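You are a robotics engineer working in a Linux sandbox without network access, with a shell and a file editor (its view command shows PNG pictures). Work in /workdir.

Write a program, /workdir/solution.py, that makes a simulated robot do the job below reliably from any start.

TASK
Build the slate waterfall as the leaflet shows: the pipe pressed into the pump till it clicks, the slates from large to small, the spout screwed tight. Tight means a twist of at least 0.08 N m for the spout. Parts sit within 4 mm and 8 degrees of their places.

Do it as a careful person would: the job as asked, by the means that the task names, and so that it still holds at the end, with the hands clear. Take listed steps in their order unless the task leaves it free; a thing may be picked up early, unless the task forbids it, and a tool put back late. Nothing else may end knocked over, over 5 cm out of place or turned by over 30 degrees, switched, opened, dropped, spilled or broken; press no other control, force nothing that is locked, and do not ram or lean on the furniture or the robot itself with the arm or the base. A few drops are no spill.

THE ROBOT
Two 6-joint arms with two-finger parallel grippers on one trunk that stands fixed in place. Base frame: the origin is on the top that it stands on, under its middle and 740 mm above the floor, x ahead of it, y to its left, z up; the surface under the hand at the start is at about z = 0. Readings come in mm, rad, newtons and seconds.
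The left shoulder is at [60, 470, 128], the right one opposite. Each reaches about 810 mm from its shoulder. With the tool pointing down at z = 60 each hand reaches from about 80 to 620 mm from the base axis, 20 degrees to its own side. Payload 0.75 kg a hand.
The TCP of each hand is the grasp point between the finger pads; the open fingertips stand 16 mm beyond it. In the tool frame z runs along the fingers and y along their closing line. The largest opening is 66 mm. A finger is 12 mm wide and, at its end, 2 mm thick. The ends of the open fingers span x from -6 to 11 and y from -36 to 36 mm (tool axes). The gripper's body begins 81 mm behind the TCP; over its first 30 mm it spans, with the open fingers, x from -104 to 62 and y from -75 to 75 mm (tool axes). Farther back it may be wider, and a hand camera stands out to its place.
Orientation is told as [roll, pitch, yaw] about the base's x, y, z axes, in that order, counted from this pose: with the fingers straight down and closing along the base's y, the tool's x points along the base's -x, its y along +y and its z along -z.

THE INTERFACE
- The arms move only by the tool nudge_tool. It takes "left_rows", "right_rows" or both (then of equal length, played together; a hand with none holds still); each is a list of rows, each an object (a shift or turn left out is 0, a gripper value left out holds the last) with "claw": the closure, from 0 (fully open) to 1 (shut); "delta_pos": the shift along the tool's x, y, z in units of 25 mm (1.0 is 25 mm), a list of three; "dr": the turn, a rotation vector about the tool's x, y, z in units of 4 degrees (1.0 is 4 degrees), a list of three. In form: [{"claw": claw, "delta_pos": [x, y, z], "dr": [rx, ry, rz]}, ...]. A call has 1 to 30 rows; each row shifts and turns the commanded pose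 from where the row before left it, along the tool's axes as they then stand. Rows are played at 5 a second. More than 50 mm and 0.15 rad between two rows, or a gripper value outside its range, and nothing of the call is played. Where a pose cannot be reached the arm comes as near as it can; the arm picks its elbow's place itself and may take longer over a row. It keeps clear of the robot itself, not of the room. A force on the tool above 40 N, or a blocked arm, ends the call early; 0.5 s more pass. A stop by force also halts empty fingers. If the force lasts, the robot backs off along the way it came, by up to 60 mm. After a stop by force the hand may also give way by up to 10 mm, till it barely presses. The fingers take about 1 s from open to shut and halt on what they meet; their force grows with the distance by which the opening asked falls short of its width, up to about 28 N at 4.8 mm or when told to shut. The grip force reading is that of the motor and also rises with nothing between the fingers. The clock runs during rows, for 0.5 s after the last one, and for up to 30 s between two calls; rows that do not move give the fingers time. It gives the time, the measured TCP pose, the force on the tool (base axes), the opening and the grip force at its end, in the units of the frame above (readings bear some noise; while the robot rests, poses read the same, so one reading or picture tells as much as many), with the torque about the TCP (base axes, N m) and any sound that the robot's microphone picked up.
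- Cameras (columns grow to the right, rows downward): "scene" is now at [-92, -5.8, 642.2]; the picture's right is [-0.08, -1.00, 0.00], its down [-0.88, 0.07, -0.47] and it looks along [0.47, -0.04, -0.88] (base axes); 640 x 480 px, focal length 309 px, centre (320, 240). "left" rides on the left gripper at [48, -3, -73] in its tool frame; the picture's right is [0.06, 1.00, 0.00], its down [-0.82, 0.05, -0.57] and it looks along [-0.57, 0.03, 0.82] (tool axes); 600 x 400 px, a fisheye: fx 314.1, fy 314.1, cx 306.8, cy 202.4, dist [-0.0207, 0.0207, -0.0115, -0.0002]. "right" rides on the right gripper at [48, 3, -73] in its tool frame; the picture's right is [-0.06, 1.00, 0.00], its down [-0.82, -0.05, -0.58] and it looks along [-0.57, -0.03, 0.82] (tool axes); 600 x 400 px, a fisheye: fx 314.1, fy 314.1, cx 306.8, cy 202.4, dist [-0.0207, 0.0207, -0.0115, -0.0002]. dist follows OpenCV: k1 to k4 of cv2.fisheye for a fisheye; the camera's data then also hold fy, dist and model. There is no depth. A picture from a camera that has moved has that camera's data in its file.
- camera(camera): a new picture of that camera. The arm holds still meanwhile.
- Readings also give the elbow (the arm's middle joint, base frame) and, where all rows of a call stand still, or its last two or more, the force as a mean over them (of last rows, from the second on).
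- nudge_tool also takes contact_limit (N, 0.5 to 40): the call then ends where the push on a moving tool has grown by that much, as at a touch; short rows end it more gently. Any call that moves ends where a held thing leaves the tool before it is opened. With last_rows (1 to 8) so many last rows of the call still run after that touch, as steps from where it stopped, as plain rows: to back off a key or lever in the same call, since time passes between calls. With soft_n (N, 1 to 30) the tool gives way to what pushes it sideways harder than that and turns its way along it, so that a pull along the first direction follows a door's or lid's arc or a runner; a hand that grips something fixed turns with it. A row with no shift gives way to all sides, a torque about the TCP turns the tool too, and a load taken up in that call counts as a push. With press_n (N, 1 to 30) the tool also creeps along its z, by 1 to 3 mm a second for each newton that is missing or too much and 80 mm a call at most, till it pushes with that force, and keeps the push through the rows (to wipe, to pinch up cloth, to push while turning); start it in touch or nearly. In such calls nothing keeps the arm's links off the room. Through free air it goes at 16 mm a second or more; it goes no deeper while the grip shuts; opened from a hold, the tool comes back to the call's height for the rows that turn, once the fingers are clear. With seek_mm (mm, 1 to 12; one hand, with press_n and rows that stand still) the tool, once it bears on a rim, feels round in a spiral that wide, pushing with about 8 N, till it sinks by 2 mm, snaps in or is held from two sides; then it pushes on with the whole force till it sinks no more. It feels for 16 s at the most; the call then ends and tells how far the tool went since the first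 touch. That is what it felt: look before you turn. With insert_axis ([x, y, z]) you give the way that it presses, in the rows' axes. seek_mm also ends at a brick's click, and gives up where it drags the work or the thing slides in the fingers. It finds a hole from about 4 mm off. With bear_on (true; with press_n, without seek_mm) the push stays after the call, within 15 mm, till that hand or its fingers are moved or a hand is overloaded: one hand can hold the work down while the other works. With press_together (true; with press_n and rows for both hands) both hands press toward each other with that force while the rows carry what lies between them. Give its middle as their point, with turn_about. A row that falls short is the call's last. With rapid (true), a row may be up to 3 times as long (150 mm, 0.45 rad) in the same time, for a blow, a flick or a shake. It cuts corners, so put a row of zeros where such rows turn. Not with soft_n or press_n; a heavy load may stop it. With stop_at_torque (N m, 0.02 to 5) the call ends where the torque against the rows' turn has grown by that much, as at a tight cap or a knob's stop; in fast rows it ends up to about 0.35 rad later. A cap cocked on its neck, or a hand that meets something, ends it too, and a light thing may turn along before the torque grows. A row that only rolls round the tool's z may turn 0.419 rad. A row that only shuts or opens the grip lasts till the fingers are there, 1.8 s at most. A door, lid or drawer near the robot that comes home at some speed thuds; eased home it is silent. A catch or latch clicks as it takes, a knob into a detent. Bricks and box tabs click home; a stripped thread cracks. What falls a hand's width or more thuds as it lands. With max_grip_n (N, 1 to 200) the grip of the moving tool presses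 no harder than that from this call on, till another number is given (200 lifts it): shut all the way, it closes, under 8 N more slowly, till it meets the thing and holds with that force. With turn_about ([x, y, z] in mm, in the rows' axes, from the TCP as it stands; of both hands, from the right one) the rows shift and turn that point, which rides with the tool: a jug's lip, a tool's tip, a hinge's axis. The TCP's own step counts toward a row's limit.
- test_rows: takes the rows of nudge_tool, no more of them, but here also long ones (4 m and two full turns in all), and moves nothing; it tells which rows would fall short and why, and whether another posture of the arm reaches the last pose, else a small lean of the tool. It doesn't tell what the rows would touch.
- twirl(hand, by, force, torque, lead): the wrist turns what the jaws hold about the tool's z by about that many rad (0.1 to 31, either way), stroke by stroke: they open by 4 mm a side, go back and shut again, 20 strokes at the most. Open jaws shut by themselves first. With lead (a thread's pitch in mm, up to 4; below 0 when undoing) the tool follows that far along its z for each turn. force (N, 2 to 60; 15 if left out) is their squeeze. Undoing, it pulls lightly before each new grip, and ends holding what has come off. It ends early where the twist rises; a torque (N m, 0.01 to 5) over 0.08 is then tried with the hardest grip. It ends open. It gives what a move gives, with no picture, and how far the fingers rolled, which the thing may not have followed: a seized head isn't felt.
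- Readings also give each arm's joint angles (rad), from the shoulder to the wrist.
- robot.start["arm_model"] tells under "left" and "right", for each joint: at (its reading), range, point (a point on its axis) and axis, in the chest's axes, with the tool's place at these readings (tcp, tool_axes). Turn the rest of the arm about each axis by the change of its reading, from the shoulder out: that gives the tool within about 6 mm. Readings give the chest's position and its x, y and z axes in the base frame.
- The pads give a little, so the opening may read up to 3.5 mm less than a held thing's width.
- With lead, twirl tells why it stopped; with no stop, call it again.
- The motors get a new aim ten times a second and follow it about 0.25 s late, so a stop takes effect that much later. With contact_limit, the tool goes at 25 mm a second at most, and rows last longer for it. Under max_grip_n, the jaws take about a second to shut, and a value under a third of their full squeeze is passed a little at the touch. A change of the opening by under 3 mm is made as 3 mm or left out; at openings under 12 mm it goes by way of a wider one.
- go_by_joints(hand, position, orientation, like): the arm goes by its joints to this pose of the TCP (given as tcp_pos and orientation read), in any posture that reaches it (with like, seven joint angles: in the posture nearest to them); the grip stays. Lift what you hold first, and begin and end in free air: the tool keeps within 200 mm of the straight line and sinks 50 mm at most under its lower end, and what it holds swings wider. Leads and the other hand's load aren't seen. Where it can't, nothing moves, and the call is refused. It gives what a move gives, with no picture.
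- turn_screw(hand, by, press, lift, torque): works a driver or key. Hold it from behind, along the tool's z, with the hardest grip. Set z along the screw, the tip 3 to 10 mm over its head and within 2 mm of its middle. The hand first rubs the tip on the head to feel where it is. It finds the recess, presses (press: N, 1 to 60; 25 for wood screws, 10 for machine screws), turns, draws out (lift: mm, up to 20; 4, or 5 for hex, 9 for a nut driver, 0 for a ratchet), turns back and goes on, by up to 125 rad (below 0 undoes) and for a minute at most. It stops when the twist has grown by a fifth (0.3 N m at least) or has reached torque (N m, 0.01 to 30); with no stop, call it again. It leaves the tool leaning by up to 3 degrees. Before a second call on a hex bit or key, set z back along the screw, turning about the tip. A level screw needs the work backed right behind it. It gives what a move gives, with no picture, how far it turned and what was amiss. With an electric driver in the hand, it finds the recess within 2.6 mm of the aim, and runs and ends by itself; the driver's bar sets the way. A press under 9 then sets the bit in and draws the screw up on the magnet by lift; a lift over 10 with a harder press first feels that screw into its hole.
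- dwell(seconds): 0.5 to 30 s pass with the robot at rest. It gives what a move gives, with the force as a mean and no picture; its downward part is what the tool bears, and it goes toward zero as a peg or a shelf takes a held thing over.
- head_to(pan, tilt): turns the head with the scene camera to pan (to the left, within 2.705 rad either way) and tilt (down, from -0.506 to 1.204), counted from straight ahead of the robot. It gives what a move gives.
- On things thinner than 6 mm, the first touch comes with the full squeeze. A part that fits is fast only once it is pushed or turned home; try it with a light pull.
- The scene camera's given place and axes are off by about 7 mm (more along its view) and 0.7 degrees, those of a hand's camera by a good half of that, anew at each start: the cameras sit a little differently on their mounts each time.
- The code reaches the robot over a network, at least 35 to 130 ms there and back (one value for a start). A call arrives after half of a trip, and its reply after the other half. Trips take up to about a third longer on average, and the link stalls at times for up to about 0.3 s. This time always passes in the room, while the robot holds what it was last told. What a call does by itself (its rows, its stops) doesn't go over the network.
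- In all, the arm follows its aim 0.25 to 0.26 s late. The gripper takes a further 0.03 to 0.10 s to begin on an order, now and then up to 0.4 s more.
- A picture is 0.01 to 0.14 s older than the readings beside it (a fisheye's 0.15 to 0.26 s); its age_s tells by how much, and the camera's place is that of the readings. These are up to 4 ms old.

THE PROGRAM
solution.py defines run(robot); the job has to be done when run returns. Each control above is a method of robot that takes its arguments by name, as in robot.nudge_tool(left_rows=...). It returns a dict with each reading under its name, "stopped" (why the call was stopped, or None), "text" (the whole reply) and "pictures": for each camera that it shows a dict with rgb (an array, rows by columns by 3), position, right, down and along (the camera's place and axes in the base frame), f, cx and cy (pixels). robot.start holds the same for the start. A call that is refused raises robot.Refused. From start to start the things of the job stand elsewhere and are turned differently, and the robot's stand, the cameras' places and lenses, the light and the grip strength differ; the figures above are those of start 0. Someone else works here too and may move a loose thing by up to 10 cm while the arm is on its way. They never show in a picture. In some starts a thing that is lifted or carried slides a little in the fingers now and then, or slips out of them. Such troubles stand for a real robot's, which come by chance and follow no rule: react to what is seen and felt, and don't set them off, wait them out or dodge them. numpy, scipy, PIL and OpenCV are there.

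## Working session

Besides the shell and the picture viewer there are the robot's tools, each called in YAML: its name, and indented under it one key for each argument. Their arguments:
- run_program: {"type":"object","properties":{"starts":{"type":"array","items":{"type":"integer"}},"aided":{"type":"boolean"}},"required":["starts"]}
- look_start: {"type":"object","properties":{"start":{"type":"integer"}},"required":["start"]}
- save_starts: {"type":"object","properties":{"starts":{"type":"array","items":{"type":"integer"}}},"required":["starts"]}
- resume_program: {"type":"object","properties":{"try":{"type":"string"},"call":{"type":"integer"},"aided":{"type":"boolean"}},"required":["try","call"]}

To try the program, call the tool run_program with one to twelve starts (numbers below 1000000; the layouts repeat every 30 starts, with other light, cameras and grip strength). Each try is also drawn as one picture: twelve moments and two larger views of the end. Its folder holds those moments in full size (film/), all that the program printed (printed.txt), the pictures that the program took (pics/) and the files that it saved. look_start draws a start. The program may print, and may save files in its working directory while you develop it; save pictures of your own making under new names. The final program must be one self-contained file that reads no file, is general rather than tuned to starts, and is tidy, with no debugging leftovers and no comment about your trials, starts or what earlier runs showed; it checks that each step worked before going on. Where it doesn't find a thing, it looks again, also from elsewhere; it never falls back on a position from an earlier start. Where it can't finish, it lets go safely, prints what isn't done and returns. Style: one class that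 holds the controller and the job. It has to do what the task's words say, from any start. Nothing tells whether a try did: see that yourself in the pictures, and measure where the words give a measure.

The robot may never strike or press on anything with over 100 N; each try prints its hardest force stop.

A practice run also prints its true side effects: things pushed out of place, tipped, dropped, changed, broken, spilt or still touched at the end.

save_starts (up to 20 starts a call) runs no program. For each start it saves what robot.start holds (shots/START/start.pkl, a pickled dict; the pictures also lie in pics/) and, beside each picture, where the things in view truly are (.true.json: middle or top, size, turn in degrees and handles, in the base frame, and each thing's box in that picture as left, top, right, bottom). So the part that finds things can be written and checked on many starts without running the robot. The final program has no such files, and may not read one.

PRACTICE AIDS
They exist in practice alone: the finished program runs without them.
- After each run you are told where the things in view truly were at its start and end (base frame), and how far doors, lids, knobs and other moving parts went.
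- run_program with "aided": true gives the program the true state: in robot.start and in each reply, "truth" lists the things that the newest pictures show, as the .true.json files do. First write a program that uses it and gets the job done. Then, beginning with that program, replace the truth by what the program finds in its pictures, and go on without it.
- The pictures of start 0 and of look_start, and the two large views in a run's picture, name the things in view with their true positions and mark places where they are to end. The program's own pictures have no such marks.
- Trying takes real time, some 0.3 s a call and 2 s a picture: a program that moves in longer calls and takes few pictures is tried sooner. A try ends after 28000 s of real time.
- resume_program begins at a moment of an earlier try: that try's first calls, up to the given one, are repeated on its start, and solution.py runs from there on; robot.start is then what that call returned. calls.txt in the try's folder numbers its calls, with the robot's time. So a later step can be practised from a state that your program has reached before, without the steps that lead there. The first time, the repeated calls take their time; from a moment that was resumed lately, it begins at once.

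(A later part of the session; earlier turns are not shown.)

```bash
cd /workdir && ls && wc -l src/*.py dev/hook.py && W=230 ./lg 027 | sed -n '/ 554 /,$p' | head -120
```

```text
build.sh
dev
lg
pics
runs
shots
solution.py
src
start0
view
  222 src/a_math.py
  204 src/b_edges.py
  126 src/c_parts.py
  108 src/d_find.py
   59 src/e_adjust.py
   97 src/f_space.py
  787 src/g_job.py
  112 dev/hook.py
 1715 total
 554 lower -> CONTACT 43:-0.0,0.2,0.6|-2 38:-0.2,-0.1,0.0|2 33:0.4,-0.8,-0.3|2 28:-0.4,-0.7,-0.9|1 24:-0.7,-0.4,0.2|3 21:-0.6,-0.3,3.1|9
 555 check_hold -> #159 sup 0.51 moved [1.2 0.9 0. ] [ 0.8  0.9 -0. ] at (101.5 -34.4 24.1 y46.5 t1.2) w36.8
 555 insert -> True rel (1.1 1.3 1.1 y-0.0 t1.2)
 571 fit#163 measure pipe sup 0.79 seen 0.94 moved [-0.2  0.1 -0.2] [ 0.3 -0.1 -0. ] rel (1.1 0.5 26.4 y-151.6 t0.2)
 571 fit#164 measure deck sup 0.95 seen 0.80 moved [-0.4 -1.2 -0.1] [ 0.1 -0.1  0. ] rel (1.1 1.1 45.3 y-179.9 t0.4)
 571 fit#165 measure cup sup 0.90 seen 0.43 moved [-0.2  0.1 -1. ] [ 0.2 -0.1 -0. ] rel (-77.6 -44.5 23.2 y45.1 t1.3)
 571 inspect -> right basin (177.8 11.9 -0.0 y1.6 t0.0) true waterfall basin [178.0, 9.0, 28.0] y2
 571 install ======== cup
 578 confirm -> True right cup (352.8 -505.4 0.0 y0.0 t0.0) 1.71 #170 true plant cup [349.0, -509.0, 33.0] y-8
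 578 pick cup right lean 38 w 38 cost 3.6 from (352.8 -505.4 0.0 y-150.0 t0.0) to (255.5 61.3 23.0 y136.7 t0.0)
 589 fit#171 pick cup sup 0.69 seen 0.69 moved [-1.9 -0.1 -1. ] [0. 0. 0.]
 596 steps 77:0.4,0.4,0.5|2 67:0.7,0.5,-0.5|2 59:-0.5,-0.7,-0.2|2 52:-0.3,0.7,-1.1|2 46:0.9,1.0,-0.5|2 41:0.3,0.6,-0.5|2 37:-0.2,0.4,-0.2|1
 603 check_hold -> #172 sup 0.67 moved [2.  0.5 2.4] [ 0.1 -2.3 -0. ] at (350.2 -505.1 102.7 y-149.9 t1.6) w36.9
 603 pick -> width 36.9
 603 place right
 620 check_hold -> #173 sup 0.58 moved [-1.3  0.1 -0.2] [-0.2 -0.4  0. ] at (256.0 61.5 119.8 y136.7 t0.5) w36.6
 623 check_hold -> #174 sup 0.60 moved [-0.  -0.1 -0.3] [-0.1  0.4  0. ] at (257.7 60.9 78.6 y136.5 t0.8) w36.6
 623 fit#175 check_guide deck sup 0.89 seen 0.30 moved [0.  0.8 0. ] [-0.  -0.   0.2]
 626 lower -> 72:1.4,-1.3,-2.8|1 66:0.7,-0.8,-0.6|2 61:0.5,-0.6,-0.4|2 57:-0.3,-0.1,-0.0|2
 627 centre -> 54:-0.6,0.1,-0.0|1
 630 lower -> 52:0.8,0.8,-0.5|2 49:0.1,0.8,0.4|2 46:-0.2,-0.7,-2.0|0
 631 check_hold -> #184 sup 0.56 moved [-0.6  0.4  3.6] [-0.8  4.8  0. ] at (254.5 59.3 45.7 y136.8 t5.0) w36.6
 631 insert -> False rel (-0.4 1.5 22.7 y-0.0 t5.0)
 637 check_hold -> #185 sup 0.50 moved [-1.8 -0.6  0.7] [-1.1  0.8  0. ] at (257.1 60.1 81.1 y137.1 t1.9) w36.6
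 637 fit#186 check_guide deck sup 0.92 seen 0.31 moved [ 0.1 -0.2  0.1] [-0. -0.  0.]
 640 lower -> 72:0.2,-1.6,-2.2|0 66:0.9,-0.2,-1.2|2 61:1.2,-0.0,-0.8|2 57:0.4,-1.0,-0.3|-1
 643 centre -> 54:1.1,0.6,1.8|4 54:1.2,0.6,1.7|2 54:1.3,0.1,0.1|0 54:1.0,-0.2,-0.4|0
 646 lower -> 51:-0.1,-1.4,-1.8|2 49:0.0,-1.4,-1.6|-1 46:0.0,-1.0,-2.1|1
 647 check_hold -> #187 sup 0.57 moved [-1.   0.1  0.5] [ 0.7  0.5 -0. ] at (255.8 60.3 44.9 y136.9 t0.8) w36.6
 650 lower -> CONTACT 43:1.3,-1.7,-0.7|-1 38:1.4,-1.8,1.4|3 33:1.2,-2.4,0.7|4 28:1.3,-2.1,3.6|7
 651 check_hold -> #196 sup 0.48 moved [-10.4   0.4   0.5] [-1.  15.   0.5] at (263.2 52.9 31.4 y137.4 t14.9) w36.6
 651 insert -> False rel (-11.3 0.4 8.4 y0.6 t14.9)
 658 check_hold -> #197 sup 0.49 moved [ 3.1 -0.4 -0.2] [-0.1 -1.2  0. ] at (253.0 63.0 78.8 y137.1 t0.5) w36.6
 658 fit#198 check_guide deck sup 0.94 seen 0.22 moved [0.8 0.1 0.1] [-0.  -0.   0.1]
 661 lower -> 72:0.6,-0.7,-1.3|1 66:0.8,-1.0,-1.6|1 61:0.9,-0.2,-1.4|2 57:0.6,-0.6,-0.7|2
 662 centre -> 54:0.5,-0.4,1.4|3
 663 lower -> CONTACT 52:0.7,-0.1,4.0|6 49:0.6,0.4,6.4|10
 664 check_hold -> #199 sup 0.60 moved [ 1.  -1.2  0.2] [-1.2 -0.6 -0. ] at (255.5 64.7 56.1 y137.0 t2.2) w36.6
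 664 insert -> False rel (1.8 -3.6 33.1 y0.1 t2.2)
 670 check_hold -> #200 sup 0.57 moved [ 0.2  0.3 -0.3] [ 0.9  0.8 -0. ] at (255.0 61.4 80.5 y136.8 t1.5) w36.6
 670 fit#201 check_guide deck sup 0.94 seen 0.25 moved [-0.1 -0.1 -0.1] [-0. -0. -0.]
 673 lower -> 72:1.5,-1.4,-2.4|2 66:1.8,-1.0,-2.2|1 61:1.1,-1.1,-1.6|1 57:-0.0,0.0,-0.9|-0
 674 centre -> 55:0.1,0.5,1.8|-1
 675 lower -> CONTACT 52:0.4,0.6,3.5|5
 676 check_hold -> #202 sup 0.59 moved [ 0.7 -0.1  0.2] [-0.8 -0.6  0. ] at (253.0 63.8 55.9 y136.7 t1.6) w36.6
 676 insert -> False rel (3.0 -1.2 32.9 y-0.2 t1.6)
 681 check_hold -> #203 sup 0.60 moved [ 0.3  0.4 -0.4] [ 1.3  0.1 -0. ] at (254.5 61.4 81.0 y137.2 t1.1) w36.6
 681 fit#204 check_guide deck sup 0.94 seen 0.25 moved [-0.  -0.1 -0. ] [-0. -0.  0.]
 685 lower -> 72:2.5,-1.8,0.5|-1 66:2.0,-1.5,-2.1|2 61:0.3,0.0,-0.7|1 57:-0.1,0.1,0.1|2
 685 centre -> 54:-0.1,-0.1,0.8|4
 688 lower -> CONTACT 51:-0.2,-0.1,3.8|5 49:-0.0,0.7,6.3|7 46:-0.2,1.3,8.7|11
 689 check_hold -> #205 sup 0.54 moved [-0.2 -0.5  0.7] [-1.9 -0.1 -0. ] at (254.3 65.1 56.1 y136.9 t2.6) w36.6
 689 insert -> False rel (2.8 -2.9 33.1 y0.0 t2.6)
 694 check_hold -> #206 sup 0.52 moved [ 0.1  0.1 -0.4] [0.8 0.3 0. ] at (254.9 62.2 84.5 y137.3 t0.9) w36.6
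 694 fit#207 check_guide deck sup 0.94 seen 0.24 moved [ 0.3 -0.1  0. ] [-0. -0.  0.]
 698 lower -> 72:0.6,-0.3,-0.0|0 66:0.5,-0.9,-3.6|1 61:0.8,-0.4,-1.8|1 57:0.4,-0.7,-1.7|2
 699 centre -> 55:-0.9,0.3,0.3|2 55:-0.4,0.0,0.0|0
 701 lower -> CONTACT 52:0.3,0.1,2.8|5 49:0.4,0.1,5.2|6
 702 check_hold -> #208 sup 0.50 moved [ 0.6 -0.2  0.5] [-1.5 -1.1  0. ] at (253.6 62.4 55.2 y137.0 t2.3) w36.6
 702 insert -> False rel (1.1 -0.5 32.2 y0.1 t2.3)
 705 TROUBLE in place the cup doesn't go into its place
 705 recover 
 707 place right
 711 check_hold -> #209 sup 0.59 moved [-0.6  0.3 -0.5] [ 1.7  1.1 -0. ] at (255.5 61.6 117.7 y137.2 t1.9) w36.6
 714 check_hold -> #210 sup 0.59 moved [-0.3 -0.1  0. ] [-0.1  0.2 -0. ] at (254.4 61.9 78.5 y137.0 t0.9) w36.6
 714 fit#211 check_guide deck sup 0.94 seen 0.26 moved [-0.5  0.2 -0.1] [-0.  -0.  -0.1]
 717 lower -> 72:-0.5,-0.7,-3.0|1 66:0.3,-0.8,-1.8|1 61:0.9,0.0,-0.9|2 57:0.6,0.3,-2.0|2
 718 centre -> 54:0.2,0.1,0.3|0
 719 lower -> CONTACT 52:0.1,0.2,3.2|6
 720 check_hold -> #212 sup 0.61 moved [ 0.1 -0.3  0.5] [-1.6 -1.   0. ] at (254.7 62.8 55.6 y136.8 t2.2) w36.6
 720 insert -> False rel (1.2 -1.4 32.6 y-0.1 t2.2)
 725 check_hold -> #213 sup 0.59 moved [-0.5 -0.1 -0.3] [ 0.   0.9 -0. ] at (256.7 60.7 78.6 y136.9 t1.3) w36.6
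 725 fit#214 check_guide deck sup 0.94 seen 0.27 moved [-0.2  0.2 -0.1] [-0. -0. -0.]
 729 lower -> 72:0.7,-1.3,-2.5|2 66:2.0,-0.7,-1.9|1 61:1.3,-1.0,-1.1|2 57:0.8,-0.9,-1.7|1
 730 centre -> 54:-0.1,-0.7,0.1|5
 732 lower -> CONTACT 51:-0.0,-0.5,3.1|4 49:0.0,-0.2,5.6|6 46:0.1,0.0,8.0|10
 733 check_hold -> #215 sup 0.53 moved [-0.1 -0.   0.4] [-0.4 -0.9  0. ] at (254.6 62.0 55.6 y137.0 t1.7) w36.6
 733 insert -> False rel (1.0 -0.7 32.6 y0.1 t1.7)
 738 check_hold -> #216 sup 0.58 moved [-0.6 -0.1 -0.5] [ 0.3  1.5 -0. ] at (255.9 61.5 81.3 y137.1 t2.0) w36.6
 738 fit#217 check_guide deck sup 0.94 seen 0.24 moved [ 0.3 -0.2  0.1] [-0. -0.  0.]
 742 lower -> 72:0.7,-1.3,-2.0|2 66:0.9,-1.0,-1.4|1 61:-0.2,-0.0,-1.5|1 57:-0.6,-0.6,-0.5|2
 742 centre -> 54:-0.1,-0.3,0.6|2
 744 lower -> CONTACT 51:0.1,-0.2,3.5|5 49:0.1,-0.2,5.8|8
 745 check_hold -> #218 sup 0.55 moved [1.1 0.3 0.3] [ 0.3 -0.8 -0. ] at (254.3 62.6 55.5 y136.9 t1.2) w36.6
 745 insert -> False rel (1.2 -1.0 32.5 y-0.1 t1.2)
 750 check_hold -> #219 sup 0.56 moved [ 0.2  0.3 -0.5] [ 1.2  0.  -0. ] at (255.0 61.2 79.5 y137.0 t1.2) w36.6
 750 fit#220 check_guide deck sup 0.95 seen 0.25 moved [-0.1 -0.1 -0. ] [-0. -0. -0.]
 754 lower -> 72:1.9,-2.1,-2.4|-2 66:0.3,-1.0,-0.9|2 61:0.3,-0.6,-1.4|1 57:0.4,-0.3,-0.8|1
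 755 centre -> 54:0.4,-0.2,0.2|-0
 756 lower -> CONTACT 52:0.6,-0.2,3.2|3 49:0.6,0.0,5.7|7
 758 check_hold -> #221 sup 0.51 moved [ 0.2 -0.3  0.7] [-1.6 -1.2  0. ] at (253.9 63.2 55.9 y136.9 t2.6) w36.6
 758 insert -> False rel (1.9 -1.1 32.9 y-0.0 t2.6)
 763 check_hold -> #222 sup 0.63 moved [-1.3 -0.3  0.1] [-0.2  0.1  0. ] at (257.1 60.1 79.6 y136.8 t0.8) w36.6
 763 fit#223 check_guide deck sup 0.93 seen 0.26 moved [-0.1  0.1  0.1] [-0. -0. -0.]
 766 lower -> 72:0.3,-0.9,-2.3|2 66:0.0,-0.5,-3.0|2 61:0.3,-0.3,-0.5|2 57:-0.1,0.2,-0.3|2
 767 centre -> 54:-0.1,0.3,2.0|3
 769 lower -> CONTACT 52:0.1,0.2,4.8|7 49:0.2,0.6,7.4|10
 770 check_hold -> #224 sup 0.56 moved [0.8 0.4 0.3] [ 0.9 -1.1 -0. ] at (253.7 64.4 57.2 y137.0 t1.5) w36.6
 770 insert -> False rel (3.2 -1.8 34.2 y0.1 t1.5)
 775 check_hold -> #225 sup 0.55 moved [1.  0.3 0.5] [ 0.4 -1.4 -0. ] at (254.2 61.8 80.7 y136.9 t1.1) w36.6
 775 fit#226 check_guide deck sup 0.92 seen 0.27 moved [0.2 0.1 0. ] [-0. -0.  0.]
 778 lower -> 72:1.1,-0.4,-1.2|-1 66:0.5,-0.4,-2.7|1 61:-0.1,-0.5,-2.0|1 57:0.2,0.2,-0.7|3
 779 centre -> 55:0.3,0.4,1.6|4
 782 lower -> CONTACT 52:0.3,0.4,4.5|8 49:0.4,0.4,7.0|9 47:0.7,0.4,9.4|13
 783 check_hold -> #227 sup 0.61 moved [-0.3  0.2 -1.5] [0.5 3.2 0. ] at (255.0 61.3 54.6 y136.8 t2.7) w36.6
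 783 insert -> False rel (-0.1 -0.7 31.6 y-0.1 t2.7)
 785 TROUBLE in place the cup doesn't go into its place
 785 recover 
 788 place right
 792 check_hold -> #228 sup 0.61 moved [ 0.2  0.2 -0.1] [ 0.7  0.4 -0. ] at (253.8 60.6 118.0 y137.0 t1.2) w36.6
 795 check_hold -> #229 sup 0.57 moved [ 0.5  0.2 -0.1] [ 0.4 -0.5 -0. ] at (254.4 60.9 80.5 y136.9 t0.6) w36.6
 795 fit#230 check_guide deck sup 0.94 seen 0.27 moved [-0.  -0.2 -0. ] [-0. -0. -0.]
 798 lower -> 72:0.9,-1.3,-1.9|2 66:1.7,-1.2,-1.5|1 61:1.1,-0.1,0.0|2 57:0.1,-0.2,-1.5|1
 800 centre -> 54:-0.8,-0.6,-0.4|2 54:0.1,-0.3,-0.2|-0
 801 lower -> CONTACT 51:0.3,-0.1,2.8|4 49:0.3,-0.1,5.2|7
 802 check_hold -> #231 sup 0.57 moved [0.1 0.  0. ] [-0.2  0.4  0. ] at (254.3 62.5 54.5 y136.9 t0.2) w36.6
 802 insert -> False rel (1.1 -0.8 31.5 y0.0 t0.2)
 808 check_hold -> #232 sup 0.60 moved [-0.1  0.1  0. ] [ 0.4 -0.3  0. ] at (253.9 61.0 80.0 y137.0 t0.7) w36.6
 808 fit#233 check_guide deck sup 0.94 seen 0.27 moved [0.1 0.  0.2] [-0. -0.  0.]
 811 lower -> 72:1.0,-1.3,-0.9|2 66:1.1,-1.1,-1.3|2 61:0.6,-1.3,-2.5|1 57:0.0,-0.4,-1.4|1
```

```bash
cd /workdir && sed -n 1,330p src/g_job.py
```

```text
# ---------------------------------------------------------------- the job
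# Trouble that a step can recover from is raised as a RuntimeError.

PARKED = {hand: backward(hand, make_pose((115, side * 665, 300), tool_axes(side * 1.3)))
          for hand, side in zip(HANDS, (1, -1))}
SCENE_PANS = (-0.4, 0.05, 0.5)
CLUTTER_HEIGHT = 70
TRAVEL_HEIGHT = 100
CALIBRATION_VIEWS = ((0, 60, 330), (0, 85, 300), (-60, 65, 300), (60, 65, 300), (0, 42, 280), (-115, 70, 280),
                     (115, 70, 280), (-85, 45, 260), (85, 45, 260), (30, 40, 380), (-30, 40, 380), (0, 70, 400),
                     (0, 35, 450), (-40, 50, 330), (40, 50, 330), (160, 65, 280))
ENTRY_OFFSETS = [np.array([x, y, 0.0]) for x, y in ((0, 0), (0, 0), (1, 0), (-1, 0), (0, 1), (0, -1))]
SLIPS = [upright(x, 0, 8 + z) @ make_pose(rotation=turn(1, swing)) @ upright(0, 0, -8) for x, z, swing in (
    (0, 0, 0.12), (0, 0, -0.12), (0, 0, 0.26), (0, 0, -0.26), (5, 0, 0), (-5, 0, 0), (0, 5, 0), (0, -4, 0))]


class Builder:
    """Drives the two arms and builds the waterfall."""

    def __init__(self, robot):
        self.robot = robot
        self.random = np.random.default_rng(0)
        self.arms = {hand: Record(calibration=np.zeros(len(CALIBRATION_SPREAD)), sightings=[], held=None, parked=False)
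                     for hand in HANDS}
        self.note(robot.start)
        for hand, arm in self.arms.items():
            arm.aim = arm.q
            arm.mount = inverse(forward(hand, arm.q)) @ make_view(robot.start["pictures"][hand]).pose
        self.leaflets, self.hints, self.refuted, self.loose, self.built = [], [], [], [], []
        self.basin = self.sighted_by = self.overview = None

    # ------------------------------------------------------------ readings and moves

    def note(self, reply):
        for hand, arm in self.arms.items():
            axes = Rotation.from_euler("xyz", reply[f"{hand}_orientation"]).as_matrix() @ TOOL_DOWN
            coarse = np.delete(reply[f"{hand}_joint angles"], 2) * JOINT_SIGN[hand]
            fine = backward(hand, make_pose(reply[f"{hand}_tcp_pos"], axes))
            arm.q = fine if fine is not None and np.abs(fine - coarse).max() < 0.01 else coarse
            arm.opening, arm.force = reply[f"{hand}_grip_width"], np.array(reply[f"{hand}_contact_force"])
        return reply

    def tool(self, hand):
        return make_pose(*true_tool(hand, self.arms[hand].q, self.arms[hand].calibration))

    def joints_for(self, hand, pose):
        """The motor readings that truly put the tool at this pose, or None if the arm can't take it."""
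        calibration = self.arms[hand].calibration
        q = backward(hand, inverse(base_error(hand, calibration)) @ pose)
        if q is None:
            return None
        q = q - joint_errors(q - calibration[:6], calibration)
        return q if self.allowed(q) else None

    @staticmethod
    def allowed(q):
        return bool(((q > JOINT_LOW + 0.05) & (q < JOINT_HIGH - 0.05)).all() and (q[..., 4] > 0.22).all())

    def play(self, hand, path, **options):
        """Sends the arm through a list of joint vectors, one for each row."""
        arm = self.arms[hand]
        poses = [forward(hand, q) for q in [arm.aim, *path]]
        rows = [{"delta_pos": (step[:3, 3] / 25).tolist(), "dr": (to_rotvec(step[:3, :3]) / math.radians(4)).tolist()}
                for step in (inverse(before) @ after for before, after in zip(poses, poses[1:]))]
        arm.parked = False
        for first in range(0, len(rows), 30):
            reply = self.note(self.robot.nudge_tool(**{f"{hand}_rows": rows[first:first + 30]}, **options))
            if reply["stopped"]:
                arm.aim = arm.q
                raise RuntimeError(f"the {hand} arm was stopped: {reply['stopped']}")
        arm.aim = path[-1]
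        return reply

    def sweep(self, hand, corners, pace=1.0):
        """Moves smoothly through joint vectors, straight from one to the next, and comes to rest."""
        corners = np.array([self.arms[hand].q, *corners])
        fine = np.vstack([corners[:1], *(np.linspace(a, b, 12)[1:] for a, b in zip(corners, corners[1:]))])
        tcp, axes = chain(hand, fine)[2:]
        effort = np.maximum(norm(np.diff(tcp, axis=0)) / 33, norm(to_rotvec(axes[1:] @ axes[:-1].transpose(0, 2, 1))) / 0.1)
        along = np.r_[0, np.cumsum(effort + 1e-6)] / pace
        speeds = np.minimum(1, 0.35 * np.arange(1, math.ceil(along[-1]) + 4))
        speeds = np.minimum(speeds, speeds[::-1])
        marks = np.r_[0, np.cumsum(speeds) / speeds.sum()] * along[-1]
        path = np.stack([np.interp(marks, along, joint) for joint in fine.T], 1)
        aims = path[1:] + lead(hand, path[1:], way_of(np.diff(path, axis=0)))
        self.play(hand, [*aims, aims[-1]])

    def rezero(self, hand):
        """Sets the commanded pose anew, since rows only tell steps from it."""
        aim = self.arms[hand].aim
        pose = forward(hand, aim)
        orientation = Rotation.from_matrix(pose[:3, :3] @ TOOL_DOWN).as_euler("xyz")
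        try:
            self.note(self.robot.go_by_joints(hand=hand, position=pose[:3, 3].tolist(), orientation=orientation.tolist(),
                                              like=np.insert(aim * JOINT_SIGN[hand], 2, 0).tolist()))
        except self.robot.Refused as refusal:
            raise RuntimeError(f"the {hand} arm can't stay there: {refusal}") from None

    def set_opening(self, hand, opening, **options):
        row = {"claw": float(np.clip(1 - opening / FULL_OPENING, 0, 1))}
        self.note(self.robot.nudge_tool(**{f"{hand}_rows": [row, row]}, **options))

    def slide(self, hand, pose, pace=0.7):
        """Moves the tool along a straight line."""
        start = self.tool(hand)
        swivel = to_rotvec(pose[:3, :3] @ start[:3, :3].T)
        count = int(norm(pose[:3, 3] - start[:3, 3]) // 15) + 1
        path = [self.joints_for(hand, make_pose(start[:3, 3] + share * (pose - start)[:3, 3],
                                                from_rotvec(share * swivel) @ start[:3, :3]))
                for share in np.arange(1, count + 1) / count]
        if any(q is None for q in path):
            raise RuntimeError(f"the {hand} arm can't reach along its line")
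        self.sweep(hand, path, pace)

    def steer(self, hand, pose, point=(0, 0, 0)):
        """One small, exact step toward a pose; tells by how much `point` of the tool has missed its place.
        What each joint lacks trims its lead for further steps the same way."""
        arm, goal = self.arms[hand], self.joints_for(hand, pose)
        if goal is None:
            raise RuntimeError(f"the {hand} arm can't reach its goal")
        way = way_of(goal - arm.q)
        shares = np.array([1 + way, 1 - way]) / 2
        self.play(hand, [goal + lead(hand, goal, way) + (shares * arm.trim).sum(0)])
        arm.trim += 0.35 * shares * np.clip(goal - arm.q, -0.008, 0.008)
        return apply(self.tool(hand), point) - apply(pose, point)

    def begin_steering(self, hand):
        self.rezero(hand)
        self.arms[hand].trim = np.zeros((2, 6))

    # ------------------------------------------------------------ free space

    def obstacles(self, without=()):
        things = [thing for thing in [*self.leaflets, *self.loose, *self.built] if not any(thing is x for x in without)]
        return FIXTURES + [box for thing in things for box in boxes_of(thing, any(thing is x for x in self.loose))]

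    def clearance(self, hand, path, boxes, balls, floor=-100.0):
        """For each joint vector, how far the arm keeps from the boxes and above the floor."""
        path = np.atleast_2d(path)
        centres, radii = arm_balls(hand, path + joint_errors(path, self.arms[hand].calibration), balls)
        return np.minimum(gaps(centres, radii, boxes), centres[..., 2] - radii - floor).min(1)

    def balls(self, hand):
        arm = self.arms[hand]
        return np.vstack([hand_balls(arm.opening)] + ([balls_of(arm.held.kind, arm.held.pose)] if arm.held else []))

    def route(self, hand, goal):
        """Joint vectors to pass on the way to the goal, well clear of everything; None if there is no such way."""
        start, boxes, balls = self.arms[hand].q, self.obstacles(), self.balls(hand)
        ends = self.clearance(hand, [start, goal], boxes, balls, CLUTTER_HEIGHT)
        if ends[1] < 8:
            return None
        for attempt in range(80):
            middles = [start + (goal - start) * share for share in ([], [0.5], [0.15, 0.85])[min(attempt, 2 - attempt % 2)]]
            lift = self.random.uniform(0, 0.6) * np.array([0, -1, 0, 0, 0.6, 0])
            corners = np.array([start, *(q + lift + self.random.normal(size=6) * attempt / 250 for q in middles), goal])
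            if not self.allowed(corners[1:]):
                continue
            path = np.vstack([np.linspace(a, b, int(np.abs(b - a).max() / 0.05) + 3) for a, b in zip(corners, corners[1:])])
            along = np.r_[0, np.cumsum(norm(np.diff(chain(hand, path)[2], axis=0)))]
            needed = np.minimum(np.minimum(ends[0] - 3 + 0.15 * along, ends[1] - 3 + 0.15 * (along[-1] - along)), 28)
            if (self.clearance(hand, path, boxes, balls, CLUTTER_HEIGHT) >= needed).all():
                return corners[1:]
        return None

    def travel(self, hand, goal):
        """Takes the arm to these joint angles, the other one being parked. Tells whether there was a way."""
        if goal is None:
            return False
        corners = self.route(hand, goal)
        if corners is None:
            return False
        if goal is not PARKED[hand]:
            self.park(OTHER[hand])
        self.sweep(hand, corners, 0.85 if self.arms[hand].held else 1.0)
        if np.abs(self.arms[hand].q - goal).max() > 0.05:
            self.rezero(hand)
        return True

    def park(self, hand):
        if not self.arms[hand].parked:
            if not self.travel(hand, PARKED[hand]):
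                raise RuntimeError(f"the {hand} arm finds no way to its rest")
            self.arms[hand].parked = True

    # ------------------------------------------------------------ pictures

    def picture(self, hand):
        arm = self.arms[hand]
        self.note(self.robot.dwell(seconds=0.5))
        view = make_view(self.robot.camera(camera=hand)["pictures"][hand])
        fine = backward(hand, view.pose @ inverse(arm.mount))
        arm.q = fine if fine is not None and np.abs(fine - arm.q).max() < 0.01 else arm.q
        view.hand, view.q, view.mount = hand, arm.q, arm.mount
        view.pose = true_mount(arm.mount, arm.calibration)
        for side in (1, -1):
            hide(view, (FINGER_CORNERS + (0, arm.opening / 2, 0)) * (1, side, 1), 3 if arm.sightings else 15)
        view.pose = self.tool(hand) @ view.pose
        hide_robot(view, self.arms)
        return view

    def look(self, hand, point, options):
        """A picture of a point from the first of the options (azimuth from the arm's own direction and
        elevation in degrees, distance) that the arm can take; None if it can take none."""
        arm = self.arms[hand]
        eye = true_mount(arm.mount, arm.calibration)[:3, 3]
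        outward = math.atan2(*(point - SHOULDER[hand])[1::-1])
        for azimuth, elevation, distance in options:
            heading, slope = outward + math.radians(azimuth), math.radians(elevation)
            axes = tool_axes(heading, math.radians(65) - slope)
            sight = turn(2, heading) @ (math.cos(slope), 0, -math.sin(slope))
            q = self.joints_for(hand, make_pose(point - distance * sight - axes @ eye, axes))
            if q is not None and self.clearance(hand, q, self.obstacles(), self.balls(hand), CLUTTER_HEIGHT)[0] > 22 \
                    and self.travel(hand, q):
                if arm.held is None and arm.opening < FULL_OPENING - 4:
                    self.set_opening(hand, FULL_OPENING)
                return self.picture(hand)
        return None

    def look_down(self, hand, point, distance):
        options = [(azimuth, elevation, distance + extra) for elevation in (70, 60, 80, 50, 42) for extra in (0, 50, 110)
                   for azimuth in (0, 50, -50, 100, -100, 150, -150)]
        return self.look(hand, point, options)

    def look_aslant(self, hand, point, distance, side):
        return self.look(hand, point, [(side * azimuth, elevation, distance + extra) for extra in (0, 40, 90)
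                                       for elevation in (50, 42, 60, 35) for azimuth in (45, 65, 30, 90, 15, 120)])

    def screens(self, thing):
        return self.obstacles(without=[thing])[len(FIXTURES):]

    # ------------------------------------------------------------ finding things

    def survey(self):
        """Takes stock of the table with the scene camera."""
        for hand in HANDS:
            self.park(hand)
        views = []
        for pan in SCENE_PANS:
            self.note(self.robot.head_to(pan=pan, tilt=1.0))
            self.note(self.robot.dwell(seconds=0.5))
            views.append(make_view(self.robot.camera(camera="scene")["pictures"]["scene"]))
            hide_robot(views[-1], self.arms)
        self.overview = views[1]
        if not self.leaflets:
            for hint in sorted(gather(views, "leaflet", [(430, -1100), (620, 600)]), key=lambda hint: -hint.score):
                if hint.score > 0.3 and all(apart(hint, other) > 400 for other in self.leaflets):
                    self.leaflets.append(hint)
        self.add_hints(views, [kind for kind in KIT if self.wanted(kind)])

    def wanted(self, kind):
        return KIT[kind] - sum(thing.kind == kind for thing in self.built)

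    def add_hints(self, views, kinds, corners=TABLE):
        for view in views:
            for leaflet in self.leaflets:
                hide(view, apply(leaflet.pose, LEAFLET_CORNERS), 1)
        for kind in kinds:
            for hint in gather(views, kind, corners):
                if all(old.kind != kind or apart(hint, old) > 20 or hint.score > old.score + 0.1 for old in self.refuted):
                    self.hints.append(hint)
        self.sort_hints()

    def sort_hints(self):
        """Takes the best hints that don't contradict each other for the loose things."""
        self.loose = []
        for hint in sorted(self.hints, key=lambda hint: -hint.score):
            if hint.score > 0.45 and sum(thing.kind == hint.kind for thing in self.loose) < self.wanted(hint.kind) \
                    and not any(overlap(hint, thing) for thing in self.loose + self.built):
                self.loose.append(hint)

    def forget(self, thing, kinds=KIT):
        self.hints = [hint for hint in self.hints if hint.kind not in kinds or apart(hint, thing) > 20]
        self.sort_hints()

    def nearer_hand(self, point):
        return min(HANDS, key=lambda hand: norm(point[:2] - SHOULDER[hand][:2]))

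    def find(self, kind):
        """A loose thing of this kind, confirmed from close by. Looks again, and from elsewhere, as needed."""
        searches = self.searches(kind)
        while True:
            things = [thing for thing in self.loose if thing.kind == kind]
            if things:
                thing = max(things, key=lambda thing: thing.score)
                if self.confirm(self.nearer_hand(thing.pose[:3, 3]), thing):
                    return thing
            elif not next(searches, False):
                raise RuntimeError(f"no {kind} was found")

    def searches(self, kind):
        """Each turn of this generator looks for hints in one more way."""
        self.survey()
        yield True
        basin = self.built[0].pose[:3, 3] if self.built else np.array([300, 0, 0])
        beyond = (basin[0] + 130, basin[1] * 1.2)
        for x, y in [beyond, (130, 660), (230, 470), (230, -470), (380, 620), (400, 330), (150, 220), (150, -220),
                     (400, -250), (600, -250), (400, 0), (600, 330), (420, -500), (100, 0), (130, -640)]:
            point = np.array([min(x, 560), y, 0.0])
            self.calibrate(self.nearer_hand(point))
            view = self.look_down(self.nearer_hand(point), point, 290)
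            if view:
                self.add_hints([view], [kind], np.clip([point[:2] - 220, point[:2] + 220], *TABLE))
                yield True

    def confirm(self, hand, thing):
        """Looks at a thing from above and corrects its pose. If it isn't there, what is there is noted instead."""
        self.calibrate(hand)
        shape = SHAPES[thing.kind]
        point, distance = apply(thing.pose, 0.6 * shape.size[2] * UP), 180 + 0.5 * max(shape.size)
        view = self.look_aslant(hand, point, distance, 1) if thing.kind == "pipe" else self.look_down(hand, point, distance)
        if view is None:
            raise RuntimeError(f"the {hand} hand can't get a view of the {thing.kind}")
        if self.recognise(view, thing, 22, 88):
            thing.view = view
            for other in self.loose:
                if other is not thing and apart(other, thing) < 220:
                    self.recognise(view, other, 16, 12)
            return True
        self.refuted.append(thing)
        self.forget(thing, [thing.kind])
        self.add_hints([view], [kind for kind in KIT if self.wanted(kind)],
                       np.clip([thing.pose[:2, 3] - 140, thing.pose[:2, 3] + 140], *TABLE))
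        return False

    def recognise(self, view, thing, reach, turns):
        shape = SHAPES[thing.kind]
        pose = search(view, shape, thing.pose, reach, (0,) if shape.round else np.radians(np.arange(-turns, turns + 1, 4)))
```

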